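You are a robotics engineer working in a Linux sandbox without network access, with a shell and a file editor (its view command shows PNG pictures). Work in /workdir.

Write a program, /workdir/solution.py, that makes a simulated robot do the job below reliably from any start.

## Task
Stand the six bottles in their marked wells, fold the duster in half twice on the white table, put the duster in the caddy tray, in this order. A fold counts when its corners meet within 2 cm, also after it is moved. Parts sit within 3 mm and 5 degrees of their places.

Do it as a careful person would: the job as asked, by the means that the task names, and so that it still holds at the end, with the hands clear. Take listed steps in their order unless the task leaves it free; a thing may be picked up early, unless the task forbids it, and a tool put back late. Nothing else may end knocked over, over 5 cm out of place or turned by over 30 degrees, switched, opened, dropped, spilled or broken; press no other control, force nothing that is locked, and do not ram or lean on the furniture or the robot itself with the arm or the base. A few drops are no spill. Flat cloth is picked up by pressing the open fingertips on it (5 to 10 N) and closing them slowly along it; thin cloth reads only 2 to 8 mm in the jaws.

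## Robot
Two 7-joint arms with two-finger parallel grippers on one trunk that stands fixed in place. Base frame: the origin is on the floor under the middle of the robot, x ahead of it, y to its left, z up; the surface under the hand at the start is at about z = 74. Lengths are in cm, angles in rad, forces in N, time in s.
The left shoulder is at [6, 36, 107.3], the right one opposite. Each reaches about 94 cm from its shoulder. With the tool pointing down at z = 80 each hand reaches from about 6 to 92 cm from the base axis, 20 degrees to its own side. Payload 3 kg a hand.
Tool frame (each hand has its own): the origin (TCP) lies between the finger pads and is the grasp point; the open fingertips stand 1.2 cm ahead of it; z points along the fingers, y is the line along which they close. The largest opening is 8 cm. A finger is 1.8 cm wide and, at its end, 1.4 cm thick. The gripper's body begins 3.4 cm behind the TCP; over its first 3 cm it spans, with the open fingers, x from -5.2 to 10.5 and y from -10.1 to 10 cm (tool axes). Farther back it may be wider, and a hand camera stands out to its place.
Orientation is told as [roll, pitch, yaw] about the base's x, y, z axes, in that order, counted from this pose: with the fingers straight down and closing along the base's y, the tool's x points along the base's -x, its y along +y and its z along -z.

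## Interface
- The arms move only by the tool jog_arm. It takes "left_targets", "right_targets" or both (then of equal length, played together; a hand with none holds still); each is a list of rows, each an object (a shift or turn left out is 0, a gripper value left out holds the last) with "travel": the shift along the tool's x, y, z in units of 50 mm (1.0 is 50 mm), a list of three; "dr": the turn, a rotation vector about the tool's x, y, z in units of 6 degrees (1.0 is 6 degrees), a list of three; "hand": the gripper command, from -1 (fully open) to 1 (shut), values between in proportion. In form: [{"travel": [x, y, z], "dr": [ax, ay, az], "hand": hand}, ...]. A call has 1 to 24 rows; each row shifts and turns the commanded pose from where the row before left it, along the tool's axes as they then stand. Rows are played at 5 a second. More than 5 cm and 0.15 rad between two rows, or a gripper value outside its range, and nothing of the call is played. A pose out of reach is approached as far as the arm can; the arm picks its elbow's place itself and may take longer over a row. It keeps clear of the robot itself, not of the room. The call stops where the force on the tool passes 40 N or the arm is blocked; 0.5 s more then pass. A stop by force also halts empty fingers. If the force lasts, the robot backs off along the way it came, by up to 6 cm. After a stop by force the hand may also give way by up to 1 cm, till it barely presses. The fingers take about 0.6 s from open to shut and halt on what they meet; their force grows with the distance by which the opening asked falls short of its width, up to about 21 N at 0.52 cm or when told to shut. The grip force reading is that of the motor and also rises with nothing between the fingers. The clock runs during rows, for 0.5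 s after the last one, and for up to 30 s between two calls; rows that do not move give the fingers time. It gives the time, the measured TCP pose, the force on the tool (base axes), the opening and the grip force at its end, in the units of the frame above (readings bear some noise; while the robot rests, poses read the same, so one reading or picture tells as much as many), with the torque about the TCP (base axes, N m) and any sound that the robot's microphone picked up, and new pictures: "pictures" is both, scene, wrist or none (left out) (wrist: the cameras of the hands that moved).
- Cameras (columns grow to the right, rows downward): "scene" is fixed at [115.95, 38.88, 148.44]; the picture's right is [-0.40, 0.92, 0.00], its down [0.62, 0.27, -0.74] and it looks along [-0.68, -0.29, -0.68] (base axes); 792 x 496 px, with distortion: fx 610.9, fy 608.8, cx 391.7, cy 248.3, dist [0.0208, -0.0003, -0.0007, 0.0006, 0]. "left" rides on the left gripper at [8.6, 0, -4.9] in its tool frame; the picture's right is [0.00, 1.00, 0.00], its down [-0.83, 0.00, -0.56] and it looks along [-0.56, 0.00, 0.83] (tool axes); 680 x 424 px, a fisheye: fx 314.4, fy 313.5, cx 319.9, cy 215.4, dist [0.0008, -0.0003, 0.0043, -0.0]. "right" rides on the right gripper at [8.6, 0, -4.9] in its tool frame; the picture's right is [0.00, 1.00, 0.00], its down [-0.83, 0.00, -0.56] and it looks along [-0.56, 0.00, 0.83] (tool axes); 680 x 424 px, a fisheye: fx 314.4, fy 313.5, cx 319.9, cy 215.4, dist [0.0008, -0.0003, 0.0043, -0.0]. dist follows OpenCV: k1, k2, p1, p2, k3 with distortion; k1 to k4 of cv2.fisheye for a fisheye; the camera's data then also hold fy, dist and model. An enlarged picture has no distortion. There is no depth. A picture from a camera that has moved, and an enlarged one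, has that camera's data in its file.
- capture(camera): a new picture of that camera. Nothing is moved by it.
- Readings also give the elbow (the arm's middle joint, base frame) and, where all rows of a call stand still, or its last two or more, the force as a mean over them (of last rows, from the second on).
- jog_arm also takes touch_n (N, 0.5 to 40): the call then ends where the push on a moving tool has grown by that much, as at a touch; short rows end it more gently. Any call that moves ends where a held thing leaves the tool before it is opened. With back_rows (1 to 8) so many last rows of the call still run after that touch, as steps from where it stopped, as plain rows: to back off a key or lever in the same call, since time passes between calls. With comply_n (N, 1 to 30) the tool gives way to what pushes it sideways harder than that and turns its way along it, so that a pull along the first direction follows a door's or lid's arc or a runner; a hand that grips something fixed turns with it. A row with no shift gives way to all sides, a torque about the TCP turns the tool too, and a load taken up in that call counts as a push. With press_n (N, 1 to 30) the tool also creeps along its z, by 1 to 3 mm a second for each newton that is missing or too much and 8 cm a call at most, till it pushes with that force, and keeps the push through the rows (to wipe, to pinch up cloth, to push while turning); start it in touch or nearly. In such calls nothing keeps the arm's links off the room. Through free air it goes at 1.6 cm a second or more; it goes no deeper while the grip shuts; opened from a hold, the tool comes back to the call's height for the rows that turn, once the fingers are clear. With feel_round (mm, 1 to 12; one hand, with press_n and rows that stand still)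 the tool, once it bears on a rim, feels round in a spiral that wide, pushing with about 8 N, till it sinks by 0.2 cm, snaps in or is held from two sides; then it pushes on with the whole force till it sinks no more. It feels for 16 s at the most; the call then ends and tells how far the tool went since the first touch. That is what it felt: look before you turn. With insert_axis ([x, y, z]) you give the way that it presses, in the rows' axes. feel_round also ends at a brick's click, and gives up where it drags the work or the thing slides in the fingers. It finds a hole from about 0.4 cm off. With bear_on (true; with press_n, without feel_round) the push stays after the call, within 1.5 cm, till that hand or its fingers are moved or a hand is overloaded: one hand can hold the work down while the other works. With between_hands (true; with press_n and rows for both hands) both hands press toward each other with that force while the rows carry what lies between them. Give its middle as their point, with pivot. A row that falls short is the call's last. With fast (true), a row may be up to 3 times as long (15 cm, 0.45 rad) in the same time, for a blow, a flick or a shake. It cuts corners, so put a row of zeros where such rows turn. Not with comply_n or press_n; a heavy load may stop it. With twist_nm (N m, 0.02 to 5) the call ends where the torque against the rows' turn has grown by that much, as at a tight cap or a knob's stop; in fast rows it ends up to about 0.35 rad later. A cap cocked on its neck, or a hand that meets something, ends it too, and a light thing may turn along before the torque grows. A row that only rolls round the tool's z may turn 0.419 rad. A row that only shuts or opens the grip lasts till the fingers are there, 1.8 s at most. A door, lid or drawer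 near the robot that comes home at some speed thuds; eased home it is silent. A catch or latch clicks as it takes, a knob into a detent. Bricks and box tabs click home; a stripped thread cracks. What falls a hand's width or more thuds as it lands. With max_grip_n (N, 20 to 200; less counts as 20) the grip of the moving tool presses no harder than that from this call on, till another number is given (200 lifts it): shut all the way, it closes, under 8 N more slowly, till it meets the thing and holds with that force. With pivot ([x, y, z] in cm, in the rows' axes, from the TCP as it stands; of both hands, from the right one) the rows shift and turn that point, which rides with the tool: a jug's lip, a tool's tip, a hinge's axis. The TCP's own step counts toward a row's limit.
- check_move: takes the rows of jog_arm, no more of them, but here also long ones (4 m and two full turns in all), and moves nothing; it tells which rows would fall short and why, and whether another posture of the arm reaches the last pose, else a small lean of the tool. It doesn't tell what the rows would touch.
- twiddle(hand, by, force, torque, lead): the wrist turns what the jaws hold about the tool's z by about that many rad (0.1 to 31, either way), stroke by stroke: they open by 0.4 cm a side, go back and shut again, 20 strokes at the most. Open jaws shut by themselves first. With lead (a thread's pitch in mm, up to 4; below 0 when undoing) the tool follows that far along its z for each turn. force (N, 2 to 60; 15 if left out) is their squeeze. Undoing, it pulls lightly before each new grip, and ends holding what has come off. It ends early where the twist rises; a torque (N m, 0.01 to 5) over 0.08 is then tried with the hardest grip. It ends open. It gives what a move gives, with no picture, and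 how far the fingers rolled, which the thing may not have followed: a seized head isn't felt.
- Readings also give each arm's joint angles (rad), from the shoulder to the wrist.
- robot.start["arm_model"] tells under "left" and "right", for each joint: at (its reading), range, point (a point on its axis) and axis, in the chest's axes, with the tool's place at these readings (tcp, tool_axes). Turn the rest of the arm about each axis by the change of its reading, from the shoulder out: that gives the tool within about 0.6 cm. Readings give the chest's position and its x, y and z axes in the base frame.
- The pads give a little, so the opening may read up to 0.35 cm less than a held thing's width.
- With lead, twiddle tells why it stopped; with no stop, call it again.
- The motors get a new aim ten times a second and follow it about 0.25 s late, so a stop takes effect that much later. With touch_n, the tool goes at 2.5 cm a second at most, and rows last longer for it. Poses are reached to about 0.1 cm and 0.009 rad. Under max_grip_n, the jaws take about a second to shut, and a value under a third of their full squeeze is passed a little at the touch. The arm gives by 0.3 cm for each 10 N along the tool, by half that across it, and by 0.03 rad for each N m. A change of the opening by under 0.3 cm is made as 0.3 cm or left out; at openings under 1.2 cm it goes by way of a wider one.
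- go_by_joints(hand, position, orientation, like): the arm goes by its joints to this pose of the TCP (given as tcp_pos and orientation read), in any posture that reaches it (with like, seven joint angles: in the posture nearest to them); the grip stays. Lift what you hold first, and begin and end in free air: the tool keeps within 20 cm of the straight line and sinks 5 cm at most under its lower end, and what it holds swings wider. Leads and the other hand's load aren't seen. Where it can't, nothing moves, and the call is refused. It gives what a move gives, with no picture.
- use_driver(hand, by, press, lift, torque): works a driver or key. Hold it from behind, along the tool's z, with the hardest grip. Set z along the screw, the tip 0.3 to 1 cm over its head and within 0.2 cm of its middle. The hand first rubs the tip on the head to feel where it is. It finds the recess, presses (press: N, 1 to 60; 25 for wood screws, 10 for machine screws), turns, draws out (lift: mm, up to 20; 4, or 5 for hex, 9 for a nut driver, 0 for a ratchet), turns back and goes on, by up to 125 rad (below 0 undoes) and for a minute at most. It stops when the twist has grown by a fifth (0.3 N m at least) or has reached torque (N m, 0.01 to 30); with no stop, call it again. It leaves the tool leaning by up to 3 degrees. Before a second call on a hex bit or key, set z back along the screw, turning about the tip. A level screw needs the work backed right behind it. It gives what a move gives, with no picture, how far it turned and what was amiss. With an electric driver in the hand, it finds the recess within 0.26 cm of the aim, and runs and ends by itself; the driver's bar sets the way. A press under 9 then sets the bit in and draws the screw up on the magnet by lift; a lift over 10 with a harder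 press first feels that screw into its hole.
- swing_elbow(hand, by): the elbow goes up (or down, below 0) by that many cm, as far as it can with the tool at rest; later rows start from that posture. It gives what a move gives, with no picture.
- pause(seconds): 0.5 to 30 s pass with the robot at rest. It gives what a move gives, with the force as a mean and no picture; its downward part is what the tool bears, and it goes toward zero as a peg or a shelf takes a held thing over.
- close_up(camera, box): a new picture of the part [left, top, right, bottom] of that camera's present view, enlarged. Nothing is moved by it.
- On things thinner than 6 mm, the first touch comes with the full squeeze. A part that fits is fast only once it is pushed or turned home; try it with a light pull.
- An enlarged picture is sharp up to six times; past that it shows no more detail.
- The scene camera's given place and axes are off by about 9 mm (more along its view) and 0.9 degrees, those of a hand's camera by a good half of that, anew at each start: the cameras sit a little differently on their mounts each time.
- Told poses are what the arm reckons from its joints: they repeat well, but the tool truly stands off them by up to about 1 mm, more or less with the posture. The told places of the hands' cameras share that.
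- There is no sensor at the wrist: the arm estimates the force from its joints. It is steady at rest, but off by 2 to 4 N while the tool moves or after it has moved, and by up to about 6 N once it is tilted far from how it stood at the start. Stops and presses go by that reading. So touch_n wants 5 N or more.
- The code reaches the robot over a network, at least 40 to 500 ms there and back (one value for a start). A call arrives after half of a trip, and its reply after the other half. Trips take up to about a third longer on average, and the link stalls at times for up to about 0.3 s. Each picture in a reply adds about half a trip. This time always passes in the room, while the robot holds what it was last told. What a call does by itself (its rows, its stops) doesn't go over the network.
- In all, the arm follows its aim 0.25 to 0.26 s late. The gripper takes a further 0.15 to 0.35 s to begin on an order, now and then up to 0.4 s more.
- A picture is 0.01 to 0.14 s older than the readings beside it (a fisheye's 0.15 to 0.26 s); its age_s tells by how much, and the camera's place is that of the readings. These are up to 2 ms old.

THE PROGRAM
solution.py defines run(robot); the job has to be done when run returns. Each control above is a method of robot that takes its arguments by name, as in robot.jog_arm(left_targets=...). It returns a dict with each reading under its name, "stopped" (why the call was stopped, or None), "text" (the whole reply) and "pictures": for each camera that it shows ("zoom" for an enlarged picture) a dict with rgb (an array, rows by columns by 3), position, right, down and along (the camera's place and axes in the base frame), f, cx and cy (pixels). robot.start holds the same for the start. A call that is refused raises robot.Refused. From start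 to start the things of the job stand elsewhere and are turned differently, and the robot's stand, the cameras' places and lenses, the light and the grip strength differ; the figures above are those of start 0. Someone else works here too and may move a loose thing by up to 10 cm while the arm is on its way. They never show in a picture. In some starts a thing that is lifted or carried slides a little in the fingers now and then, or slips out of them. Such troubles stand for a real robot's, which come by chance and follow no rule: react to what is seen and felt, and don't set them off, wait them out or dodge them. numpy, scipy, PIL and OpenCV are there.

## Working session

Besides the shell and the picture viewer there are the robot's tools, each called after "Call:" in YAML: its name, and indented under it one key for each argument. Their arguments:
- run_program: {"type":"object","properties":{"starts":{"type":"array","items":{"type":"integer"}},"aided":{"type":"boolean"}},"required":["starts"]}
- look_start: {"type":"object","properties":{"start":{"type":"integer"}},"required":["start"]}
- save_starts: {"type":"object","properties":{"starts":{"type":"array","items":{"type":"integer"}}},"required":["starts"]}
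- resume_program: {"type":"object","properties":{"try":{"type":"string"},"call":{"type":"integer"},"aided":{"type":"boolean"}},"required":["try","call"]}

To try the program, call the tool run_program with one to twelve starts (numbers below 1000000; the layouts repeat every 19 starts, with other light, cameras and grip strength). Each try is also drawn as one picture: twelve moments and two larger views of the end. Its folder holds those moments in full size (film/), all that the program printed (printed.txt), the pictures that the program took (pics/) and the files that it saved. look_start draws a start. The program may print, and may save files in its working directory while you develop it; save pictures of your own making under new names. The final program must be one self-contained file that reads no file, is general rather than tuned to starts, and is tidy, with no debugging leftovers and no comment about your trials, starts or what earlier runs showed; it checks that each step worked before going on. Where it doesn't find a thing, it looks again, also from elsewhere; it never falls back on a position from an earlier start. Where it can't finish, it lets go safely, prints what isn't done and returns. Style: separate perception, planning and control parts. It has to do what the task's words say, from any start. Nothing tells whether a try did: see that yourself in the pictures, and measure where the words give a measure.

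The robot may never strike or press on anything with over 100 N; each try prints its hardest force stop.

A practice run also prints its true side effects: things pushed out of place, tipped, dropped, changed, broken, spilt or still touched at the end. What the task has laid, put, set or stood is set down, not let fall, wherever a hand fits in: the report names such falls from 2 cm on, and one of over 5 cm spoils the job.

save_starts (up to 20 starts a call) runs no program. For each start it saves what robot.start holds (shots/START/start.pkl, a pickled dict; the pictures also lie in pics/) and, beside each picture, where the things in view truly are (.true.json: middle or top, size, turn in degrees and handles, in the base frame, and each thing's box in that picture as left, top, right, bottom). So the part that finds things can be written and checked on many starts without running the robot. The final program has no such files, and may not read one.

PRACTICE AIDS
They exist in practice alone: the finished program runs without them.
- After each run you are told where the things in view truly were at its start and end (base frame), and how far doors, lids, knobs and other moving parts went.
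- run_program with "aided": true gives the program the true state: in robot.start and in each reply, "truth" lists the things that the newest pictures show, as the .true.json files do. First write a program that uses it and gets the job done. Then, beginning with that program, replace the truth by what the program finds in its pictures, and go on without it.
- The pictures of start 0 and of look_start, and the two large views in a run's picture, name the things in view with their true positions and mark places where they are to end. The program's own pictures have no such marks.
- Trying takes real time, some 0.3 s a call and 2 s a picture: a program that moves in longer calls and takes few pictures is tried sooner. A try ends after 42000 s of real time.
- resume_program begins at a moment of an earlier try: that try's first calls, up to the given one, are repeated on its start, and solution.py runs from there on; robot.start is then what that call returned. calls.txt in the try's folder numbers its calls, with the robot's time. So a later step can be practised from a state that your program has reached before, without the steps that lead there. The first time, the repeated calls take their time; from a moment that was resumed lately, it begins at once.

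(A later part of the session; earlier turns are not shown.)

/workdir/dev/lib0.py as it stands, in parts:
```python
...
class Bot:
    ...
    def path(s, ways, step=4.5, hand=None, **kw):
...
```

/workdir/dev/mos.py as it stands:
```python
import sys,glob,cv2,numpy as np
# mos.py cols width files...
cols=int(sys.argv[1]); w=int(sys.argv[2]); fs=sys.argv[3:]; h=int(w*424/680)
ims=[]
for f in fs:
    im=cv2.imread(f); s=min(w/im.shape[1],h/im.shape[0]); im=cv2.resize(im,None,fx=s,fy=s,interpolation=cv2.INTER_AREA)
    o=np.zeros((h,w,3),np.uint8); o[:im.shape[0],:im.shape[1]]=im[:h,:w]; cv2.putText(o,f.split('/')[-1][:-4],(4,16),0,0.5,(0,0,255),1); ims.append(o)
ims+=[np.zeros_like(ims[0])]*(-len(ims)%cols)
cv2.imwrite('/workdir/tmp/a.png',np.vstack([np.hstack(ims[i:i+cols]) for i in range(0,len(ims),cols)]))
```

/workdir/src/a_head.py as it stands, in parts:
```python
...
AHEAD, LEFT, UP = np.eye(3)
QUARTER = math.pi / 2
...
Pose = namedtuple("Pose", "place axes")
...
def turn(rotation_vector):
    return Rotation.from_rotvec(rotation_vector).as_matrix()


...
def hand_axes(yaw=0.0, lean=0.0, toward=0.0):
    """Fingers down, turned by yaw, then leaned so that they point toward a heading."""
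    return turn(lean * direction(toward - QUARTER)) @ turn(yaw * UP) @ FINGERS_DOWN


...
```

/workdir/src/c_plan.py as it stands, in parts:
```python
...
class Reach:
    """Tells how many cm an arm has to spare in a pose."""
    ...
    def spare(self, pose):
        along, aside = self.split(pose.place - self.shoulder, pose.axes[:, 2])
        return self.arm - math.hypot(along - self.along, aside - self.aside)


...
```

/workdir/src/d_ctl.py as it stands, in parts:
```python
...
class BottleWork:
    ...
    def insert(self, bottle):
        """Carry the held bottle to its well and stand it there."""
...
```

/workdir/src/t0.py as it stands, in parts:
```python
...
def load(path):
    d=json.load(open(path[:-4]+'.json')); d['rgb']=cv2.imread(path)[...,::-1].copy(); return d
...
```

Call:
run_program:
  starts: [1,4,7,13]
  aided: true

```text
start 1: the program ran to its end; ended at 199 s after 113 calls; force stops 0; side effects: none; picture: runs/031_start1/film.png
truly, at the start (base frame, cm): wood oil bottle middle [57.6, 19.0, 78.3], turned 159.0 degrees; door cleaner bottle middle [88.3, 14.6, 78.3], turned -172.0 degrees; navy paint bottle middle [33.4, 19.9, 77.8], turned -74.0 degrees; grey paint bottle middle [76.8, 22.5, 77.8], turned 131.0 degrees; cherry stain bottle middle [63.7, 23.2, 78.0], turned 103.0 degrees; wood glue bottle middle [40.9, 20.9, 78.3], turned 151.0 degrees; duster middle [72.0, -0.7, 74.1], its own corners [[85.1, 15.4, 74.1], [56.0, 12.5, 74.2], [58.7, -17.1, 74.1], [88.3, -14.1, 74.2]], 100% lying open; white table top [84.0, -6.0, 74.0], turned -180.0 degrees; caddy tray top [39.5, 0.8, 74.6], turned -180.0 degrees; leaflet middle [51.9, -27.7, 87.3], turned -177.0 degrees; care caddy middle [39.5, 3.3, 75.5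], turned -180.0 degrees
truly, at the end (base frame, cm): wood oil bottle middle [49.6, 13.8, 78.9], turned 159.0 degrees; door cleaner bottle middle [45.1, 13.7, 78.9], turned -171.0 degrees; navy paint bottle middle [40.8, 13.9, 78.4], turned -74.0 degrees; grey paint bottle middle [36.6, 13.9, 78.4], turned 131.0 degrees; cherry stain bottle middle [32.6, 13.8, 78.6], turned 103.0 degrees; wood glue bottle middle [28.8, 13.8, 78.9], turned 151.0 degrees; duster middle [72.0, -0.7, 74.1], its own corners [[85.1, 15.4, 74.1], [56.0, 12.5, 74.2], [58.7, -17.1, 74.1], [88.3, -14.1, 74.2]], 100% lying open; white table top [84.0, -6.0, 74.0], turned -180.0 degrees; caddy tray top [39.5, 0.9, 74.6], turned -180.0 degrees; care caddy middle [39.5, 3.3, 75.5], turned -180.0 degrees; leaflet middle [51.9, -27.7, 87.3], turned -177.0 degrees
truly, parts that move: brown mailer right inner wall turns from 90 (shut) to 0 (open) degrees: 0 at the start, 0 to 0 on the way, 0 at the end; brown mailer right wall top turns from 90 (shut) to 0 (open) degrees: 0 at the start, 0 to 0 on the way, 0 at the end; brown mailer right front ear turns from 90 (shut) to 0 (open) degrees: -0 at the start, -0 to -0 on the way, -0 at the end; brown mailer right outer wall turns from 90 (shut) to 0 (open) degrees: -0 at the start, -0 to -0 on the way, -0 at the end; brown mailer right back ear turns from 90 (shut) to 0 (open) degrees: 0 at the start, 0 to 0 on the way, 0 at the end; brown mailer right lid wing turns from 90 (shut) to 0 (open) degrees: 0 at the start, 0 to 0 on the way, 0 at the end
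08 -0.01  0.08] dfoot [ 0.02 -0.    0.08] err [ 0.19 -0.03  0.36] tilt 0 3.36
[101]   stop stopped in row 18 (left hand): the force on the tool changed by as much as was asked; the  [49.72 13.81 81.81] [-0.9, -1.7, 0.3] 3.36
[101]   feel True [0.01 0.   0.61]
[103] seated oil
[106] sight stain [63.94 23.2  80.75] yaw 0.0 z [ 0.  0. -1.] err [ 0.24 -0.    0.5 ] tilt 0
[109]   feel False [ 0.02 -0.08  0.05]
[112] took stain [-0.03  0.02 -1.83] 2.18 err [0.26 0.01 0.4 ] tilt 0 [0.469, 0.565, -0.244, 2.046, 0.25, 0.548, 0.054]
[116] held dtop [-0.18  0.01  0.16] dfoot [-0.01  0.03  0.16] err [ 0.33 -0.04  0.28] tilt 0 2.18
[125]   stop stopped in row 19 (left hand): the force on the tool changed by as much as was asked; the  [32.75 13.76 81.35] [-0.3, -0.2, 4.2] 2.18
[125]   feel True [ 0.06 -0.02  0.47]
[127] seated stain
[132] sight grey paint [76.91 22.47 80.25] yaw 0.0 z [ 0.  0. -1.] err [ 0.11 -0.03  0.45] tilt 0
[135]   feel False [-0.07  0.02 -0.04]
[137] took grey paint [-0.02 -0.01 -1.81] 2.43 err [ 0.09 -0.01  0.45] tilt 0 [0.346, 0.895, -0.201, 1.431, 0.213, 0.841, 0.073]
[142] held dtop [ 0.06  0.04 -0.04] dfoot [-0.    0.02 -0.04] err [0.08 0.03 0.55] tilt 0 2.43
[151]   stop stopped in row 18 (left hand): the force on the tool changed by as much as was asked; the  [36.82 13.79 80.86] [0.0, -0.5, 0.3] 2.4
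[151]   feel True [ 0.01 -0.03  0.62]
[153] seated grey paint
[158] sight cleaner [88.21 14.6  80.8 ] yaw -0.25 z [ 0.42 -0.11 -0.9 ] err [-0.09 -0.    0.45] tilt 0
[161]   feel False [0.03 0.02 0.04]
[164] took cleaner [-0.98  0.06 -1.99] 2.98 err [-0.02  0.06  0.45] tilt 0 [0.298, 1.175, -0.07, 1.037, 0.105, 0.485, -0.052]
[169] held dtop [-0.02 -0.06  0.06] dfoot [-0.06 -0.06  0.08] err [-0.01  0.03  0.43] tilt 0 2.98
[172]   stop stopped in row 7 (left hand): the force on the tool changed by as much as was asked; the c [72.02 23.01 80.84] [0.0, -1.4, 0.9] 2.98
[172]   feel True [ 0.06 -0.03  0.5 ]
[178] sight cleaner [72.21 23.01 81.25] yaw 0.0 z [ 0.  0. -1.] err [0.11 0.01 0.45] tilt 0
[181]   feel False [-0.04  0.09 -0.03]
[184] took cleaner [-0.05  0.08 -1.83] 2.94 err [0.13 0.08 0.45] tilt 1 [0.302, 0.731, -0.12, 1.695, 0.112, 0.723, 0.124]
[188] held dtop [-0.08 -0.04  0.03] dfoot [-0.02 -0.07  0.03] err [0.21 0.02 0.43] tilt 1 2.94
[197]   stop stopped in row 18 (left hand): the force on the tool changed by as much as was asked; the  [45.16 13.7  81.81] [-0.5, -0.9, 0.7] 2.94
[197]   feel True [-0.01 -0.04  0.59]
[199] seated cleaner

start 4: the program ran to its end; ended at 199 s after 115 calls; force stops 0; side effects: none; picture: runs/031_start4/film.png
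truly, at the start (base frame, cm): wood oil bottle middle [55.6, 29.2, 78.3], turned 72.0 degrees; door cleaner bottle middle [72.0, 29.0, 78.3], turned -169.0 degrees; navy paint bottle middle [44.2, 25.7, 77.8], turned -12.0 degrees; grey paint bottle middle [89.3, 27.2, 77.8], turned 58.0 degrees; cherry stain bottle middle [56.8, 23.4, 78.0], turned 85.0 degrees; wood glue bottle middle [49.7, 28.7, 78.3], turned -158.0 degrees; duster middle [69.8, 4.2, 74.1], its own corners [[83.3, 19.9, 74.1], [54.1, 17.8, 74.2], [56.1, -11.8, 74.1], [85.7, -9.6, 74.2]], 100% lying open; white table top [84.0, -1.0, 74.0], turned -180.0 degrees; caddy tray top [39.5, 5.8, 74.6], turned -180.0 degrees; leaflet middle [54.6, -23.9, 87.3], turned 179.0 degrees; paint sample block middle [95.7, 0.5, 74.9], turned -87.0 degrees; care caddy middle [39.5, 8.3, 75.5], turned -180.0 degrees
truly, at the end (base frame, cm): wood oil bottle middle [49.6, 18.8, 78.9], turned 102.0 degrees; door cleaner bottle middle [45.0, 18.8, 78.9], turned -169.0 degrees; navy paint bottle middle [40.8, 18.9, 78.4], turned -12.0 degrees; grey paint bottle middle [36.6, 18.7, 78.4], turned 58.0 degrees; cherry stain bottle middle [32.6, 18.9, 78.6], turned 85.0 degrees; wood glue bottle middle [28.7, 18.9, 78.9], turned -157.0 degrees; duster middle [69.8, 4.2, 74.1], its own corners [[83.3, 19.9, 74.1], [54.1, 17.8, 74.2], [56.1, -11.8, 74.1], [85.7, -9.6, 74.2]], 100% lying open; white table top [84.0, -1.0, 74.0], turned -180.0 degrees; caddy tray top [39.5, 5.9, 74.6], turned 180.0 degrees; care caddy middle [39.5, 8.3, 75.5], turned 180.0 degrees; leaflet middle [54.6, -23.9, 87.3], turned 179.0 degrees
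truly, parts that move: brown mailer right inner wall turns from 90 (shut) to 0 (open) degrees: 0 at the start, 0 to 0 on the way, 0 at the end; brown mailer right wall top turns from 90 (shut) to 0 (open) degrees: 0 at the start, 0 to 0 on the way, 0 at the end; brown mailer right front ear turns from 90 (shut) to 0 (open) degrees: -0 at the start, -0 to -0 on the way, -0 at the end; brown mailer right outer wall turns from 90 (shut) to 0 (open) degrees: -0 at the start, -0 to -0 on the way, -0 at the end; brown mailer right back ear turns from 90 (shut) to 0 (open) degrees: 0 at the start, 0 to 0 on the way, 0 at the end; brown mailer front wall turns from 90 (shut) to 0 (open) degrees: 0 at the start, 0 to 0 on the way, 0 at the end
 [ 0.03 -0.02 -0.02] err [ 0.08 -0.04  0.27] tilt 0 3.33
[104]   stop stopped in row 17 (left hand): the force on the tool changed by as much as was asked; the  [49.65 18.86 81.55] [0.8, 0.3, 1.5] 3.33
[104]   feel True [0.01 0.07 0.59]
[107] seated oil
[110] sight cleaner [72.1  28.94 80.99] yaw 0.0 z [ 0.  0. -1.] err [ 0.1  -0.06  0.19] tilt 0
[113]   feel False [ 0.04 -0.   -0.02]
[116] took cleaner [-0.01 -0.07 -1.83] 2.94 err [0.14 0.01 0.19] tilt 0 [2.545, -0.953, -2.316, 1.688, -0.864, 0.902, 0.588]
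[120] held dtop [-0.    0.04 -0.02] dfoot [ 0.01  0.04 -0.02] err [ 0.1  -0.06  0.16] tilt 0 2.94
[130]   stop stopped in row 19 (left hand): the force on the tool changed by as much as was asked; the  [45.15 18.84 81.55] [2.5, 0.6, -0.1] 2.94
[130]   feel True [0.02 0.   0.59]
[132] seated cleaner
[134] sight stain [56.84 23.39 80.49] yaw 0.0 z [ 0.  0. -1.] err [ 0.04 -0.01  0.24] tilt 0
[138]   feel False [-0.08  0.02 -0.03]
[141] took stain [-0.11 -0.08 -1.81] 2.24 err [ 0.07 -0.07  0.14] tilt 0 [2.487, -0.641, -2.307, 2.243, -0.869, 0.623, 0.831]
[144] held dtop [-0.04  0.02  0.02] dfoot [-0.03  0.06  0.02] err [ 0.13 -0.03  0.11] tilt 0 2.24
[150]   stop stopped in row 18 (left hand): the force on the tool changed by as much as was asked; the  [32.64 18.81 81.07] [1.5, 0.1, -0.4] 2.24
[150]   feel True [-0.   -0.02  0.59]
[153] seated stain
[158] sight grey paint [89.21 27.18 79.69] yaw -0.1 z [ 0.29 -0.03 -0.96] err [-0.09 -0.02  0.19] tilt 0
[162]   feel False [ 0.01 -0.09  0.01]
[164] took grey paint [-0.6  -0.07 -2.01] 2.48 err [ 0.01 -0.05  0.19] tilt 0 [0.34, 1.262, -0.438, 0.918, 0.565, 0.75, -0.215]
[168] held dtop [-0.08  0.02  0.01] dfoot [-0.12  0.03  0.02] err [ 0.03 -0.02  0.24] tilt 0 2.48
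[172]   stop stopped in row 7 (left hand): the force on the tool changed by as much as was asked; the c [72.02 28.05 79.7 ] [3.4, -1.3, 0.9] 2.48
[172]   feel True [-0.01 -0.01  0.51]
[177] sight grey paint [72.09 27.98 79.99] yaw 0.0 z [ 0.  0. -1.] err [ 0.09 -0.02  0.19] tilt 0
[181]   feel False [ 0.04 -0.01 -0.06]
[184] took grey paint [ 0.05 -0.06 -1.85] 2.48 err [ 0.09 -0.09  0.19] tilt 0 [0.604, 0.834, -0.543, 1.702, 0.576, 0.773, -0.222]
[188] held dtop [ 0.15 -0.03 -0.08] dfoot [ 0.02  0.03 -0.08] err [-0.01 -0.06  0.27] tilt 0 2.48
[197]   stop stopped in row 18 (left hand): the force on the tool changed by as much as was asked; the  [36.81 18.7  80.55] [0.9, -2.1, -1.4] 2.48
[197]   feel True [ 0.02 -0.1   0.61]
[199] seated grey paint

start 7: the program ran to its end; ended at 192 s after 118 calls; force stops 0; side effects: none; picture: runs/031_start7/film.png
truly, at the start (base frame, cm): wood oil bottle middle [57.2, 13.3, 78.3], turned -175.0 degrees; door cleaner bottle middle [69.8, 17.0, 78.3], turned -132.0 degrees; navy paint bottle middle [42.8, 16.6, 77.8], turned -74.0 degrees; grey paint bottle middle [58.4, 18.6, 77.8], turned 62.0 degrees; cherry stain bottle middle [63.4, 16.7, 78.0], turned -177.0 degrees; wood glue bottle middle [48.2, 19.1, 78.3], turned -170.0 degrees; duster middle [73.3, -5.1, 74.1], its own corners [[83.8, 12.8, 74.1], [55.4, 5.4, 74.2], [62.7, -23.3, 74.1], [91.5, -15.8, 74.2]], 100% lying open; white table top [84.0, -11.0, 74.0], turned -180.0 degrees; caddy tray top [39.5, -4.1, 74.6], turned -180.0 degrees; leaflet middle [49.3, -31.9, 87.3], turned 172.0 degrees; care caddy middle [39.5, -1.7, 75.5], turned -180.0 degrees
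truly, at the end (base frame, cm): wood oil bottle middle [49.6, 8.8, 78.9], turned 155.0 degrees; door cleaner bottle middle [45.0, 8.8, 78.9], turned -132.0 degrees; navy paint bottle middle [40.7, 8.8, 78.4], turned -74.0 degrees; grey paint bottle middle [36.6, 8.7, 78.4], turned 77.0 degrees; cherry stain bottle middle [32.7, 8.7, 78.6], turned -177.0 degrees; wood glue bottle middle [28.7, 8.7, 78.9], turned -170.0 degrees; duster middle [73.3, -5.1, 74.1], its own corners [[83.8, 12.8, 74.1], [55.4, 5.4, 74.2], [62.7, -23.3, 74.1], [91.5, -15.8, 74.2]], 100% lying open; white table top [84.0, -11.0, 74.0], turned -180.0 degrees; caddy tray top [39.5, -4.1, 74.6], turned -180.0 degrees; care caddy middle [39.5, -1.7, 75.5], turned -180.0 degrees; leaflet middle [49.3, -31.9, 87.3], turned 172.0 degrees
truly, parts that move: brown mailer right inner wall turns from 90 (shut) to 0 (open) degrees: 0 at the start, 0 to 0 on the way, 0 at the end; brown mailer right wall top turns from 90 (shut) to 0 (open) degrees: 0 at the start, 0 to 0 on the way, 0 at the end; brown mailer right front ear turns from 90 (shut) to 0 (open) degrees: -0 at the start, -0 to -0 on the way, -0 at the end; brown mailer right outer wall turns from 90 (shut) to 0 (open) degrees: -0 at the start, -0 to -0 on the way, -0 at the end
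01 -0.06] dfoot [ 0.03 -0.04 -0.06] err [0.03 0.06 0.23] tilt 1 2.22
[99]   stop stopped in row 6 (left hand): the force on the tool changed by as much as was asked; the c [32.71  8.77 83.26] [0.6, 0.9, -0.9] 2.22
[99]   feel True [-0.    0.02  2.79]
[101] held dtop [ 0.12  0.02 -0.08] dfoot [-0.   -0.03 -0.08] err [0.03 0.07 0.25] tilt 0 2.22
[108]   stop stopped in row 6 (left hand): the force on the tool changed by as much as was asked; the c [32.77  8.75 83.26] [0.3, 1.3, -1.0] 2.22
[108]   feel True [ 0.03 -0.03  2.79]
[110] held dtop [ 0.13  0.   -0.06] dfoot [-0.   -0.04 -0.06] err [0.04 0.06 0.24] tilt 1 2.22
[119]   stop stopped in row 18 (left hand): the force on the tool changed by as much as was asked; the  [32.82  8.76 81.07] [0.6, -0.5, -1.6] 2.22
[119]   feel True [ 0.09 -0.    0.6 ]
[122] seated stain
[124] sight oil [57.21 13.4  81.  ] yaw 0.52 z [ 0.  0. -1.] err [0.01 0.1  0.2 ] tilt 0
[128]   feel False [-0.08 -0.05 -0.08]
[131] took oil [-0.17  0.09 -1.86] 3.36 err [0.05 0.12 0.2 ] tilt 0 [0.71, 0.496, -0.274, 2.169, 0.26, 0.508, 0.764]
[134] held dtop [ 0.13  0.   -0.05] dfoot [ 0.05 -0.   -0.05] err [0.09 0.09 0.29] tilt 0 3.36
[143]   stop stopped in row 18 (left hand): the force on the tool changed by as much as was asked; the  [49.58  8.74 81.54] [0.3, -0.4, -0.1] 3.36
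[143]   feel True [ 0.06 -0.01  0.6 ]
[145] seated oil
[149] sight grey paint [58.4  18.74 80.  ] yaw -0.26 z [ 0.  0. -1.] err [0.   0.14 0.2 ] tilt 0
[152]   feel False [ 0.02 -0.04 -0.01]
[155] took grey paint [-0.09  0.13 -1.82] 2.46 err [0.13 0.09 0.2 ] tilt 0 [0.494, 0.49, -0.161, 2.196, 0.162, 0.469, -0.049]
[158] held dtop [ 0.19 -0.02 -0.12] dfoot [ 0.03 -0.05 -0.12] err [-0.    0.08  0.28] tilt 1 2.46
[165]   stop stopped in row 19 (left hand): the force on the tool changed by as much as was asked; the  [36.6   8.74 80.56] [-1.2, -0.1, -0.3] 2.46
[165]   feel True [-0.02  0.    0.58]
[167] seated grey paint
[171] sight cleaner [69.79 17.05 81.  ] yaw 0.0 z [ 0.  0. -1.] err [-0.01  0.05  0.2 ] tilt 0
[174]   feel False [-0.05  0.03 -0.05]
[177] took cleaner [-0.14  0.11 -1.84] 2.98 err [0.08 0.09 0.2 ] tilt 0 [0.442, 0.717, -0.166, 1.737, 0.166, 0.703, 0.19]
[180] held dtop [ 0.11  0.   -0.07] dfoot [ 0.04 -0.   -0.07] err [-0.    0.14  0.28] tilt 1 2.96
[190]   stop stopped in row 19 (left hand): the force on the tool changed by as much as was asked; the  [44.95  8.75 81.57] [0.1, 1.4, -1.8] 2.96
[190]   feel True [-0.   -0.01  0.61]
[192] seated cleaner

start 13: the program ran to its end; ended at 211 s after 116 calls; force stops 0; side effects: none; picture: runs/031_start13/film.png
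truly, at the start (base frame, cm): wood oil bottle middle [58.7, 18.7, 78.3], turned 179.0 degrees; door cleaner bottle middle [92.1, 19.4, 78.3], turned 148.0 degrees; navy paint bottle middle [33.7, 21.6, 77.8], turned -68.0 degrees; grey paint bottle middle [68.8, 22.1, 77.8], turned 62.0 degrees; cherry stain bottle middle [75.9, 22.3, 78.0], turned -144.0 degrees; wood glue bottle middle [40.8, 22.3, 78.3], turned 156.0 degrees; duster middle [71.9, -1.3, 74.1], its own corners [[88.2, 11.6, 74.1], [59.1, 15.0, 74.2], [55.3, -14.4, 74.1], [84.9, -17.9, 74.2]], 100% lying open; white table top [84.0, -6.0, 74.0], turned -180.0 degrees; caddy tray top [39.5, 0.9, 74.6], turned -180.0 degrees; leaflet middle [50.7, -27.3, 87.3], turned -177.0 degrees; care caddy middle [39.5, 3.3, 75.5], turned -180.0 degrees
truly, at the end (base frame, cm): wood oil bottle middle [49.6, 13.7, 78.9], turned 178.0 degrees; door cleaner bottle middle [45.1, 13.8, 78.9], turned 149.0 degrees; navy paint bottle middle [40.7, 13.8, 78.4], turned -69.0 degrees; grey paint bottle middle [36.6, 13.8, 78.4], turned 62.0 degrees; cherry stain bottle middle [32.7, 13.9, 78.6], turned -144.0 degrees; wood glue bottle middle [28.8, 13.8, 78.9], turned 156.0 degrees; duster middle [71.9, -1.3, 74.1], its own corners [[88.2, 11.6, 74.1], [59.1, 15.0, 74.2], [55.3, -14.4, 74.1], [84.9, -17.9, 74.2]], 100% lying open; white table top [84.0, -6.0, 74.0], turned -180.0 degrees; caddy tray top [39.5, 0.9, 74.6], turned -180.0 degrees; care caddy middle [39.5, 3.3, 75.5], turned -180.0 degrees; leaflet middle [50.7, -27.3, 87.3], turned -177.0 degrees
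truly, parts that move: brown mailer right inner wall turns from 90 (shut) to 0 (open) degrees: 0 at the start, 0 to 0 on the way, 0 at the end; brown mailer right wall top turns from 90 (shut) to 0 (open) degrees: 0 at the start, 0 to 0 on the way, 0 at the end; brown mailer right front ear turns from 90 (shut) to 0 (open) degrees: -0 at the start, -0 to -0 on the way, -0 at the end; brown mailer right outer wall turns from 90 (shut) to 0 (open) degrees: -0 at the start, -0 to -0 on the way, -0 at the end; brown mailer right back ear turns from 90 (shut) to 0 (open) degrees: 0 at the start, 0 to 0 on the way, 0 at the end; brown mailer front wall turns from 90 (shut) to 0 (open) degrees: 0 at the start, 0 to 0 on the way, 0 at the end
7] held dtop [ 0.15 -0.01 -0.06] dfoot [ 0.07 -0.01 -0.06] err [0.08 0.08 0.28] tilt 0 3.4
[107]   stop stopped in row 19 (left hand): the force on the tool changed by as much as was asked; the  [49.67 13.76 81.65] [0.0, -0.3, -0.2] 3.4
[107]   feel True [ 0.07 -0.09  0.59]
[109] seated oil
[112] sight grey paint [68.83 22.2  80.01] yaw 0.0 z [ 0.  0. -1.] err [0.03 0.1  0.21] tilt 0
[116]   feel False [-0.14 -0.01 -0.03]
[118] took grey paint [-0.2   0.06 -1.83] 2.48 err [0.13 0.11 0.21] tilt 1 [0.459, 0.693, -0.253, 1.836, 0.271, 0.641, 0.038]
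[122] held dtop [ 0.08  0.   -0.09] dfoot [ 0.02 -0.04 -0.09] err [0.05 0.08 0.22] tilt 1 2.48
[132]   stop stopped in row 18 (left hand): the force on the tool changed by as much as was asked; the  [36.51 13.85 80.57] [-0.4, 0.5, 0.9] 2.48
[132]   feel True [-0.03  0.02  0.59]
[134] seated grey paint
[140] sight stain [75.98 22.42 80.51] yaw 0.0 z [ 0.  0. -1.] err [0.08 0.12 0.26] tilt 0
[143]   feel False [ 0.02  0.06 -0.06]
[146] took stain [-0.03  0.08 -1.87] 2.23 err [0.13 0.06 0.16] tilt 0 [0.389, 0.871, -0.244, 1.484, 0.246, 0.819, 0.066]
[151] held dtop [ 0.08 -0.03 -0.05] dfoot [ 0.03 -0.03 -0.05] err [0.07 0.09 0.23] tilt 0 2.23
[160]   stop stopped in row 18 (left hand): the force on the tool changed by as much as was asked; the  [32.81 13.85 81.03] [-0.3, 0.6, 0.0] 2.23
[160]   feel True [0.12 0.04 0.59]
[163] seated stain
[168] sight cleaner [91.99 19.47 80.41] yaw -0.19 z [ 0.55 -0.11 -0.83] err [-0.11  0.07  0.21] tilt 0
[172]   feel False [-0.03  0.03  0.04]
[175] took cleaner [-1.39  0.07 -1.91] 3.01 err [-0.07  0.12  0.21] tilt 0 [0.229, 1.283, -0.063, 0.916, 0.099, 0.344, -0.047]
[180] held dtop [-0.16  0.02  0.08] dfoot [-0.12  0.02  0.05] err [0.07 0.09 0.27] tilt 0 3.01
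[183]   stop stopped in row 7 (left hand): the force on the tool changed by as much as was asked; the c [71.95 23.15 80.43] [-0.4, 0.1, 2.4] 3.01
[183]   feel True [0.03 0.02 0.49]
[188] sight cleaner [72.2  23.19 81.01] yaw 0.0 z [ 0.  0. -1.] err [-0.    0.09  0.21] tilt 0
[192]   feel False [-0.04 -0.05 -0.03]
[195] took cleaner [-0.09  0.04 -1.87] 2.98 err [0.05 0.02 0.21] tilt 0 [0.318, 0.738, -0.141, 1.695, 0.155, 0.723, 0.093]
[199] held dtop [ 0.09 -0.   -0.05] dfoot [-0.01 -0.02 -0.05] err [0.06 0.02 0.31] tilt 0 2.98
[209]   stop stopped in row 18 (left hand): the force on the tool changed by as much as was asked; the  [45.07 13.84 81.56] [-0.2, -0.1, 1.0] 2.98
[209]   feel True [0.04 0.01 0.62]
[211] seated cleaner
```

```bash
cd /workdir/runs; for s in 1 4 7 13; do echo == $s; grep -E "mount|survey|Looking|feel True|held|took" 031_start$s/printed.txt | cut -c1-150; done; ls -la --time-style=full-iso 031_start*/printed.txt 031_start*/solution.py ../solution.py
```

```text
== 1
[22] mount [-0.28  0.08 -1.  ] [-0.53  0.19 -0.23] [39.62  3.29 -0.   77.45] [39.5, 3.3, 75.5]
[33] survey edge 28.090501696487237 [0.337, 0.546, -0.291, 1.567, 0.173, 1.049, -1.571]
[46] took navy paint [ 0.04  0.03 -1.81] 2.75 err [0.11 0.03 0.45] tilt 0 [0.716, 0.079, -0.159, 2.951, 0.094, 0.113, 0.457]
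[49] held dtop [-0.18 -0.02  0.09] dfoot [-0.06 -0.02  0.09] err [0.27 0.01 0.33] tilt 0 2.75
[58]   feel True [-0.01  0.07  0.6 ]
[69] took glue [ 0.01  0.04 -1.91] 1.95 err [0.21 0.03 0.45] tilt 0 [0.702, 0.15, -0.258, 2.765, 0.148, 0.239, 0.302]
[72] held dtop [-0.17  0.    0.11] dfoot [-0.03 -0.02  0.11] err [0.25 0.01 0.38] tilt 0 1.95
[78]   feel True [ 0.06 -0.02  0.61]
[91] took oil [-0.11 -0.01 -1.85] 3.36 err [0.18 0.02 0.45] tilt 0 [0.585, 0.454, -0.246, 2.225, 0.239, 0.489, 0.148]
[94] held dtop [-0.08 -0.01  0.08] dfoot [ 0.02 -0.    0.08] err [ 0.19 -0.03  0.36] tilt 0 3.36
[101]   feel True [0.01 0.   0.61]
[112] took stain [-0.03  0.02 -1.83] 2.18 err [0.26 0.01 0.4 ] tilt 0 [0.469, 0.565, -0.244, 2.046, 0.25, 0.548, 0.054]
[116] held dtop [-0.18  0.01  0.16] dfoot [-0.01  0.03  0.16] err [ 0.33 -0.04  0.28] tilt 0 2.18
[125]   feel True [ 0.06 -0.02  0.47]
[137] took grey paint [-0.02 -0.01 -1.81] 2.43 err [ 0.09 -0.01  0.45] tilt 0 [0.346, 0.895, -0.201, 1.431, 0.213, 0.841, 0.073]
[142] held dtop [ 0.06  0.04 -0.04] dfoot [-0.    0.02 -0.04] err [0.08 0.03 0.55] tilt 0 2.43
[151]   feel True [ 0.01 -0.03  0.62]
[164] took cleaner [-0.98  0.06 -1.99] 2.98 err [-0.02  0.06  0.45] tilt 0 [0.298, 1.175, -0.07, 1.037, 0.105, 0.485, -0.052]
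[169] held dtop [-0.02 -0.06  0.06] dfoot [-0.06 -0.06  0.08] err [-0.01  0.03  0.43] tilt 0 2.98
[172]   feel True [ 0.06 -0.03  0.5 ]
[184] took cleaner [-0.05  0.08 -1.83] 2.94 err [0.13 0.08 0.45] tilt 1 [0.302, 0.731, -0.12, 1.695, 0.112, 0.723, 0.124]
[188] held dtop [-0.08 -0.04  0.03] dfoot [-0.02 -0.07  0.03] err [0.21 0.02 0.43] tilt 1 2.94
[197]   feel True [-0.01 -0.04  0.59]
== 4
[21] mount [-0.6  -0.17 -0.83] [0.28 0.51 0.12] [39.54  8.26  0.   77.19] [39.5, 8.3, 75.5]
[33] survey edge 33.00942095193166 [0.169, 0.534, -0.173, 1.576, 0.103, 1.044, -1.6]
[44] took navy paint [-0.09 -0.05 -1.85] 2.77 err [ 0.11 -0.01  0.19] tilt 0 [0.518, 0.218, -0.208, 2.716, 0.208, 0.216, 0.119]
[47] held dtop [ 0.01 -0.   -0.01] dfoot [ 0.    0.03 -0.01] err [0.03 0.   0.22] tilt 0 2.77
[57]   feel True [0.06 0.01 0.6 ]
[67] took glue [-0.01 -0.05 -1.74] 1.98 err [ 0.06 -0.06  0.19] tilt 1 [0.445, 0.265, -0.239, 2.571, 0.194, 0.318, 0.026]
[71] held dtop [ 0.08 -0.03 -0.07] dfoot [-0.01  0.06 -0.07] err [ 0.04 -0.06  0.25] tilt 1 1.98
[80]   feel True [ 0.04 -0.02  0.58]
[92] took oil [-0.08 -0.02 -1.83] 3.33 err [ 0.14 -0.02  0.19] tilt 0 [2.227, -0.675, -2.173, 2.304, -0.983, 0.674, 0.278]
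[95] held dtop [ 0.15 -0.02 -0.02] dfoot [ 0.03 -0.02 -0.02] err [ 0.08 -0.04  0.27] tilt 0 3.33
[104]   feel True [0.01 0.07 0.59]
[116] took cleaner [-0.01 -0.07 -1.83] 2.94 err [0.14 0.01 0.19] tilt 0 [2.545, -0.953, -2.316, 1.688, -0.864, 0.902, 0.588]
[120] held dtop [-0.    0.04 -0.02] dfoot [ 0.01  0.04 -0.02] err [ 0.1  -0.06  0.16] tilt 0 2.94
[130]   feel True [0.02 0.   0.59]
[141] took stain [-0.11 -0.08 -1.81] 2.24 err [ 0.07 -0.07  0.14] tilt 0 [2.487, -0.641, -2.307, 2.243, -0.869, 0.623, 0.831]
[144] held dtop [-0.04  0.02  0.02] dfoot [-0.03  0.06  0.02] err [ 0.13 -0.03  0.11] tilt 0 2.24
[150]   feel True [-0.   -0.02  0.59]
[164] took grey paint [-0.6  -0.07 -2.01] 2.48 err [ 0.01 -0.05  0.19] tilt 0 [0.34, 1.262, -0.438, 0.918, 0.565, 0.75, -0.215]
[168] held dtop [-0.08  0.02  0.01] dfoot [-0.12  0.03  0.02] err [ 0.03 -0.02  0.24] tilt 0 2.48
[172]   feel True [-0.01 -0.01  0.51]
[184] took grey paint [ 0.05 -0.06 -1.85] 2.48 err [ 0.09 -0.09  0.19] tilt 0 [0.604, 0.834, -0.543, 1.702, 0.576, 0.773, -0.222]
[188] held dtop [ 0.15 -0.03 -0.08] dfoot [ 0.02  0.03 -0.08] err [-0.01 -0.06  0.27] tilt 0 2.48
[197]   feel True [ 0.02 -0.1   0.61]
== 7
[20] mount [-0.4   0.06  0.07] [-0.43  1.41  0.3 ] [39.52 -1.6   0.   77.2 ] [39.5, -1.7, 75.5]
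[31] survey edge 23.145547339789577 [0.408, 0.574, -0.298, 1.532, 0.183, 1.059, -1.506]
[43] took navy paint [-0.02  0.1  -1.84] 2.77 err [0.08 0.14 0.2 ] tilt 0 [0.845, 0.26, -0.298, 2.648, 0.297, 0.255, 0.265]
[46] held dtop [ 0.06  0.02 -0.07] dfoot [-0.    0.01 -0.07] err [-0.02  0.07  0.26] tilt 0 2.77
[55]   feel True [-0.   -0.02  0.58]
[65] took glue [-0.05  0.1  -1.76] 1.97 err [0.07 0.14 0.2 ] tilt 1 [0.787, 0.298, -0.354, 2.531, 0.295, 0.344, 0.169]
[68] held dtop [ 0.12  0.02 -0.05] dfoot [ 0.04 -0.04 -0.05] err [0.08 0.07 0.22] tilt 1 1.97
[77]   feel True [0.01 0.03 0.6 ]
[88] took stain [ 0.02  0.09 -1.83] 2.22 err [0.11 0.13 0.15] tilt 1 [0.634, 0.611, -0.307, 1.984, 0.321, 0.59, 0.11]
[92] held dtop [ 0.07  0.01 -0.06] dfoot [ 0.03 -0.04 -0.06] err [0.03 0.06 0.23] tilt 1 2.22
[99]   feel True [-0.    0.02  2.79]
[101] held dtop [ 0.12  0.02 -0.08] dfoot [-0.   -0.03 -0.08] err [0.03 0.07 0.25] tilt 0 2.22
[108]   feel True [ 0.03 -0.03  2.79]
[110] held dtop [ 0.13  0.   -0.06] dfoot [-0.   -0.04 -0.06] err [0.04 0.06 0.24] tilt 1 2.22
[119]   feel True [ 0.09 -0.    0.6 ]
[131] took oil [-0.17  0.09 -1.86] 3.36 err [0.05 0.12 0.2 ] tilt 0 [0.71, 0.496, -0.274, 2.169, 0.26, 0.508, 0.764]
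[134] held dtop [ 0.13  0.   -0.05] dfoot [ 0.05 -0.   -0.05] err [0.09 0.09 0.29] tilt 0 3.36
[143]   feel True [ 0.06 -0.01  0.6 ]
[155] took grey paint [-0.09  0.13 -1.82] 2.46 err [0.13 0.09 0.2 ] tilt 0 [0.494, 0.49, -0.161, 2.196, 0.162, 0.469, -0.049]
[158] held dtop [ 0.19 -0.02 -0.12] dfoot [ 0.03 -0.05 -0.12] err [-0.    0.08  0.28] tilt 1 2.46
[165]   feel True [-0.02  0.    0.58]
[177] took cleaner [-0.14  0.11 -1.84] 2.98 err [0.08 0.09 0.2 ] tilt 0 [0.442, 0.717, -0.166, 1.737, 0.166, 0.703, 0.19]
[180] held dtop [ 0.11  0.   -0.07] dfoot [ 0.04 -0.   -0.07] err [-0.    0.14  0.28] tilt 1 2.96
[190]   feel True [-0.   -0.01  0.61]
== 13
[22] mount [ 0.03 -0.81 -0.29] [-0.17  0.49 -0.3 ] [39.51  3.41 -0.   77.21] [39.5, 3.3, 75.5]
[34] survey edge 28.160249401454106 [0.34, 0.55, -0.297, 1.567, 0.176, 1.051, -1.574]
[47] took navy paint [-0.04  0.05 -1.81] 2.79 err [0.13 0.03 0.21] tilt 0 [0.696, 0.08, -0.169, 2.967, 0.173, 0.099, 0.361]
[51] held dtop [ 0.09 -0.   -0.01] dfoot [ 0.07  0.01 -0.01] err [-0.01  0.1   0.27] tilt 0 2.79
[58]   feel True [ 0.   -0.01  0.62]
[69] took glue [-0.06  0.06 -1.79] 1.99 err [0.14 0.08 0.21] tilt 1 [0.695, 0.143, -0.279, 2.789, 0.18, 0.22, 0.246]
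[72] held dtop [ 0.14  0.01 -0.09] dfoot [ 0.06 -0.05 -0.09] err [0.01 0.12 0.26] tilt 1 1.99
[82]   feel True [ 0.09 -0.01  0.59]
[94] took oil [-0.11  0.04 -1.75] 3.4 err [0.1  0.1  0.21] tilt 0 [0.576, 0.478, -0.244, 2.189, 0.251, 0.499, 0.138]
[97] held dtop [ 0.15 -0.01 -0.06] dfoot [ 0.07 -0.01 -0.06] err [0.08 0.08 0.28] tilt 0 3.4
[107]   feel True [ 0.07 -0.09  0.59]
[118] took grey paint [-0.2   0.06 -1.83] 2.48 err [0.13 0.11 0.21] tilt 1 [0.459, 0.693, -0.253, 1.836, 0.271, 0.641, 0.038]
[122] held dtop [ 0.08  0.   -0.09] dfoot [ 0.02 -0.04 -0.09] err [0.05 0.08 0.22] tilt 1 2.48
[132]   feel True [-0.03  0.02  0.59]
[146] took stain [-0.03  0.08 -1.87] 2.23 err [0.13 0.06 0.16] tilt 0 [0.389, 0.871, -0.244, 1.484, 0.246, 0.819, 0.066]
[151] held dtop [ 0.08 -0.03 -0.05] dfoot [ 0.03 -0.03 -0.05] err [0.07 0.09 0.23] tilt 0 2.23
[160]   feel True [0.12 0.04 0.59]
[175] took cleaner [-1.39  0.07 -1.91] 3.01 err [-0.07  0.12  0.21] tilt 0 [0.229, 1.283, -0.063, 0.916, 0.099, 0.344, -0.047]
[180] held dtop [-0.16  0.02  0.08] dfoot [-0.12  0.02  0.05] err [0.07 0.09 0.27] tilt 0 3.01
[183]   feel True [0.03 0.02 0.49]
[195] took cleaner [-0.09  0.04 -1.87] 2.98 err [0.05 0.02 0.21] tilt 0 [0.318, 0.738, -0.141, 1.695, 0.155, 0.723, 0.093]
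[199] held dtop [ 0.09 -0.   -0.05] dfoot [-0.01 -0.02 -0.05] err [0.06 0.02 0.31] tilt 0 2.98
[209]   feel True [0.04 0.01 0.62]
-rw-r--r-- 1 agent agent 38456 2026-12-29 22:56:47.162353842 +0000 ../solution.py
-rw-r--r-- 1 agent agent  4410 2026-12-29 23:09:13.087037942 +0000 031_start1/printed.txt
-rw-r--r-- 1 agent agent 38456 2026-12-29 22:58:45.216323176 +0000 031_start1/solution.py
-rw-r--r-- 1 agent agent  4379 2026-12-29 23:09:34.558978082 +0000 031_start13/printed.txt
-rw-r--r-- 1 agent agent 38456 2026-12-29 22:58:45.594458903 +0000 031_start13/solution.py
-rw-r--r-- 1 agent agent  4439 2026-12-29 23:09:01.880742460 +0000 031_start4/printed.txt
-rw-r--r-- 1 agent agent 38456 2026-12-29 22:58:45.178307238 +0000 031_start4/solution.py
-rw-r--r-- 1 agent agent  4422 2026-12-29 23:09:32.624481427 +0000 031_start7/printed.txt
-rw-r--r-- 1 agent agent 38456 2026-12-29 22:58:44.311266770 +0000 031_start7/solution.py
```

```bash
cd /workdir/dev; python mos.py 4 490 $(ls ../runs/031_start13/pics/*left.png | sed -n '2,17p')
```

```text
(no output)
```

View /workdir/tmp/a.png

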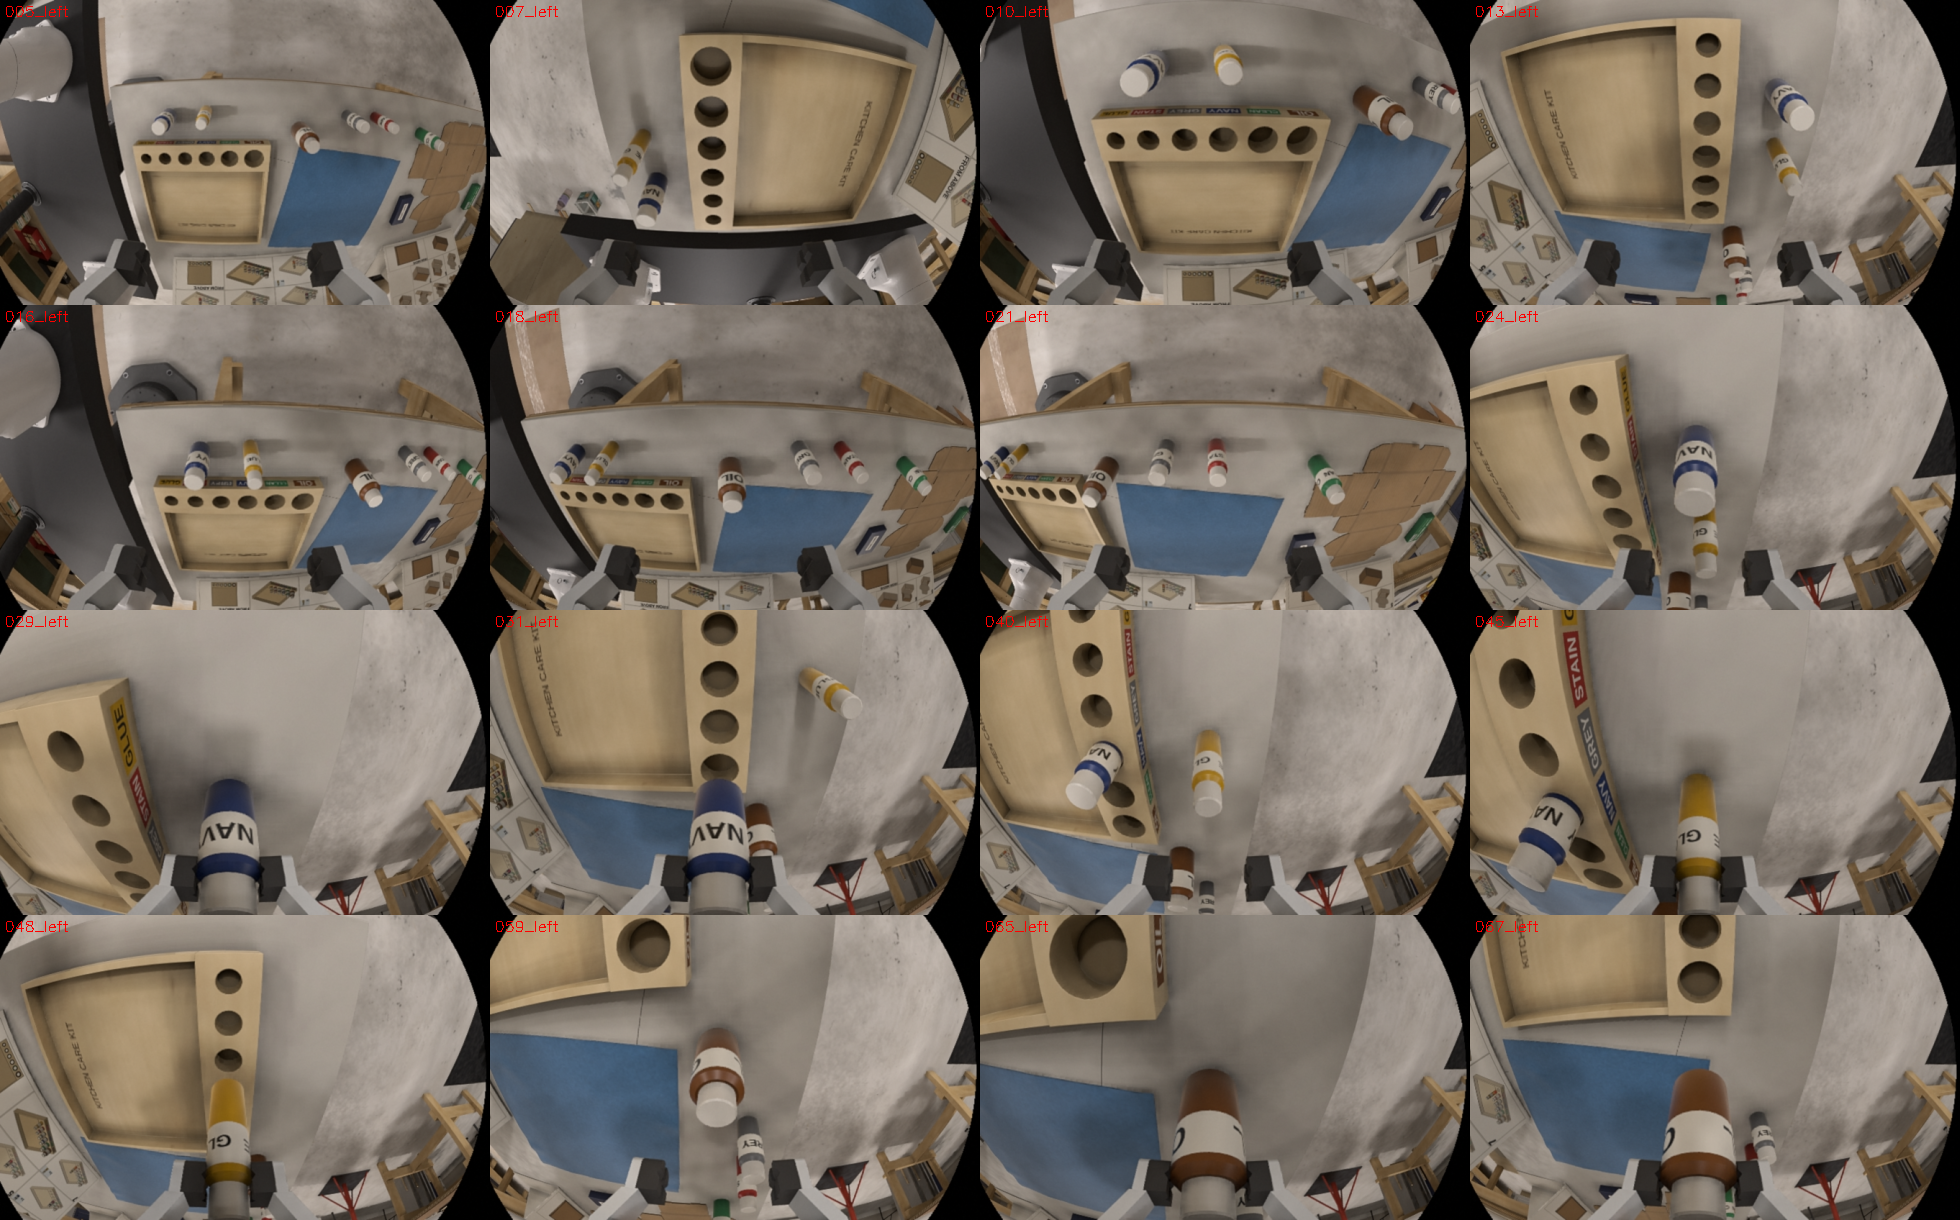

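```bash
cd /workdir/src; cat > t7.py <<'E'
import sys,pickle; sys.path.insert(0,'/workdir'); from solution import *
s=pickle.load(open('../shots/0/start.pkl','rb')); R={h:Reach(s,h) for h in('left','right')}
side={'left':1,'right':-1}
for y0 in (-10,0,5,10):
  for h in side:
    def tl(pitch,roll=0.2): return turn(-pitch*LEFT)@hand_axes(-QUARTER,roll,-side[h]*QUARTER)
    Y=y0+28+2.5-14.85+10*side[h]
    print(y0,h,[round(R[h].spare(Pose(np.array(p),tl(t))),1) for p,t in (([75,y0+10*side[h],75.5],0),([75,y0+10*side[h],91],0),([85,y0+10*side[h],75.5],0.3),([77,Y,92],.3),([76,Y,90],.3),([76,Y,90],.5),([74,Y,90],.4),([68,Y,85],.3),([58,Y,76.8],.2))])
E
python t7.py; cat ../runs/025_start0/printed.txt | cut -c1-260 | tail -30
```

```text
-10 left [np.float64(3.6), np.float64(4.6), np.float64(-1.1), np.float64(13.2), np.float64(14.2), np.float64(17.0), np.float64(17.6), np.float64(21.6), np.float64(27.9)]
-10 right [np.float64(9.6), np.float64(10.6), np.float64(4.6), np.float64(9.6), np.float64(10.5), np.float64(13.1), np.float64(13.7), np.float64(17.5), np.float64(23.4)]
0 left [np.float64(7.2), np.float64(8.2), np.float64(2.3), np.float64(15.0), np.float64(16.0), np.float64(18.9), np.float64(19.5), np.float64(23.6), np.float64(30.2)]
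0 right [np.float64(7.2), np.float64(8.2), np.float64(2.3), np.float64(5.1), np.float64(6.0), np.float64(8.4), np.float64(9.0), np.float64(12.5), np.float64(17.9)]
5 left [np.float64(8.6), np.float64(9.6), np.float64(3.6), np.float64(15.3), np.float64(16.3), np.float64(19.3), np.float64(19.9), np.float64(24.0), np.float64(30.7)]
5 right [np.float64(5.6), np.float64(6.6), np.float64(0.7), np.float64(2.5), np.float64(3.3), np.float64(5.7), np.float64(6.2), np.float64(9.6), np.float64(14.8)]
10 left [np.float64(9.6), np.float64(10.6), np.float64(4.6), np.float64(15.3), np.float64(16.3), np.float64(19.3), np.float64(19.9), np.float64(24.0), np.float64(30.7)]
10 right [np.float64(3.6), np.float64(4.6), np.float64(-1.1), np.float64(-0.4), np.float64(0.5), np.float64(2.7), np.float64(3.3), np.float64(6.5), np.float64(11.4)]
pre left 113.2 [72.21, 9.38, 89.97] [0.0, -0.199, -1.677] F [1.8, -1.5, 0.0] gap 3.97 0.1
pre right 113.2 [70.11, -10.45, 89.95] [0.0, -0.199, 1.466] F [-1.3, -1.5, -0.8] gap 4.0 0.0
press left 116.3 [72.26, 9.19, 75.51] [0.002, -0.199, -1.677] F [1.0, -0.3, 4.7] gap 3.97 0.0
press right 116.3 [70.22, -10.2, 75.47] [0.0, -0.199, 1.466] F [-1.0, -0.9, 8.1] gap 4.02 0.1
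closed left 121.0 [72.31, 9.22, 75.51] [0.002, -0.206, -1.679] F [0.4, -2.0, 7.7] gap 0.22 20.8
closed right 121.0 [70.33, -10.18, 75.5] [-0.004, -0.208, 1.466] F [-0.9, -0.4, 6.9] gap 0.22 21.0
closed corners [[85.7, 12.9, 74.1], [60.1, 15.5, 74.2], [57.1, -14.0, 74.1], [82.7, -16.6, 74.2]] top 76.0 open 0.89 {'centre': [71.4, -0.4, 74.2]}
top left 125.3 [76.88, 25.52, 91.64] [0.304, -0.187, -1.63] F [0.1, -3.5, -0.9] gap 0.21 20.9
top right 125.3 [76.9, 5.74, 91.37] [-0.295, -0.187, 1.627] F [-0.8, 3.2, 0.4] gap 0.22 20.4
top corners [[78.1, 30.4, 77.0], [75.7, 29.6, 76.6], [76.5, 1.4, 76.4], [77.7, 1.3, 76.7]] top 91.6 open 0.09 {'centre': [77.5, 15.8, 83.8]}
end left 130.1 [58.04, 25.64, 76.73] [0.206, -0.197, -1.609] F [2.4, -5.6, 1.1] gap 0.21 21.4
end right 130.1 [58.07, 5.69, 76.72] [-0.209, -0.197, 1.618] F [-0.3, 3.7, 0.4] gap 0.22 21.0
down corners [[71.5, 30.1, 73.2], [71.0, 30.0, 73.0], [71.2, 1.0, 74.1], [71.5, 0.9, 74.3]] top 76.8 open 0.47 {'centre': [64.4, 15.8, 74.4]}
end corners [[71.4, 30.1, 73.2], [70.8, 30.0, 73.0], [71.3, 0.9, 74.1], [71.6, 0.8, 74.3]] top 75.4 open 0.52 {'centre': [64.3, 15.6, 74.2]}
end corners [[71.4, 30.1, 73.2], [70.8, 30.0, 73.0], [71.3, 0.9, 74.1], [71.6, 0.8, 74.3]] top 75.4 open 0.52 {'centre': [64.3, 15.6, 74.2]}
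 AB 0.6 CD 0.4 AD 29.3 BC 29.1 AC 29.2 BD 29.2
```

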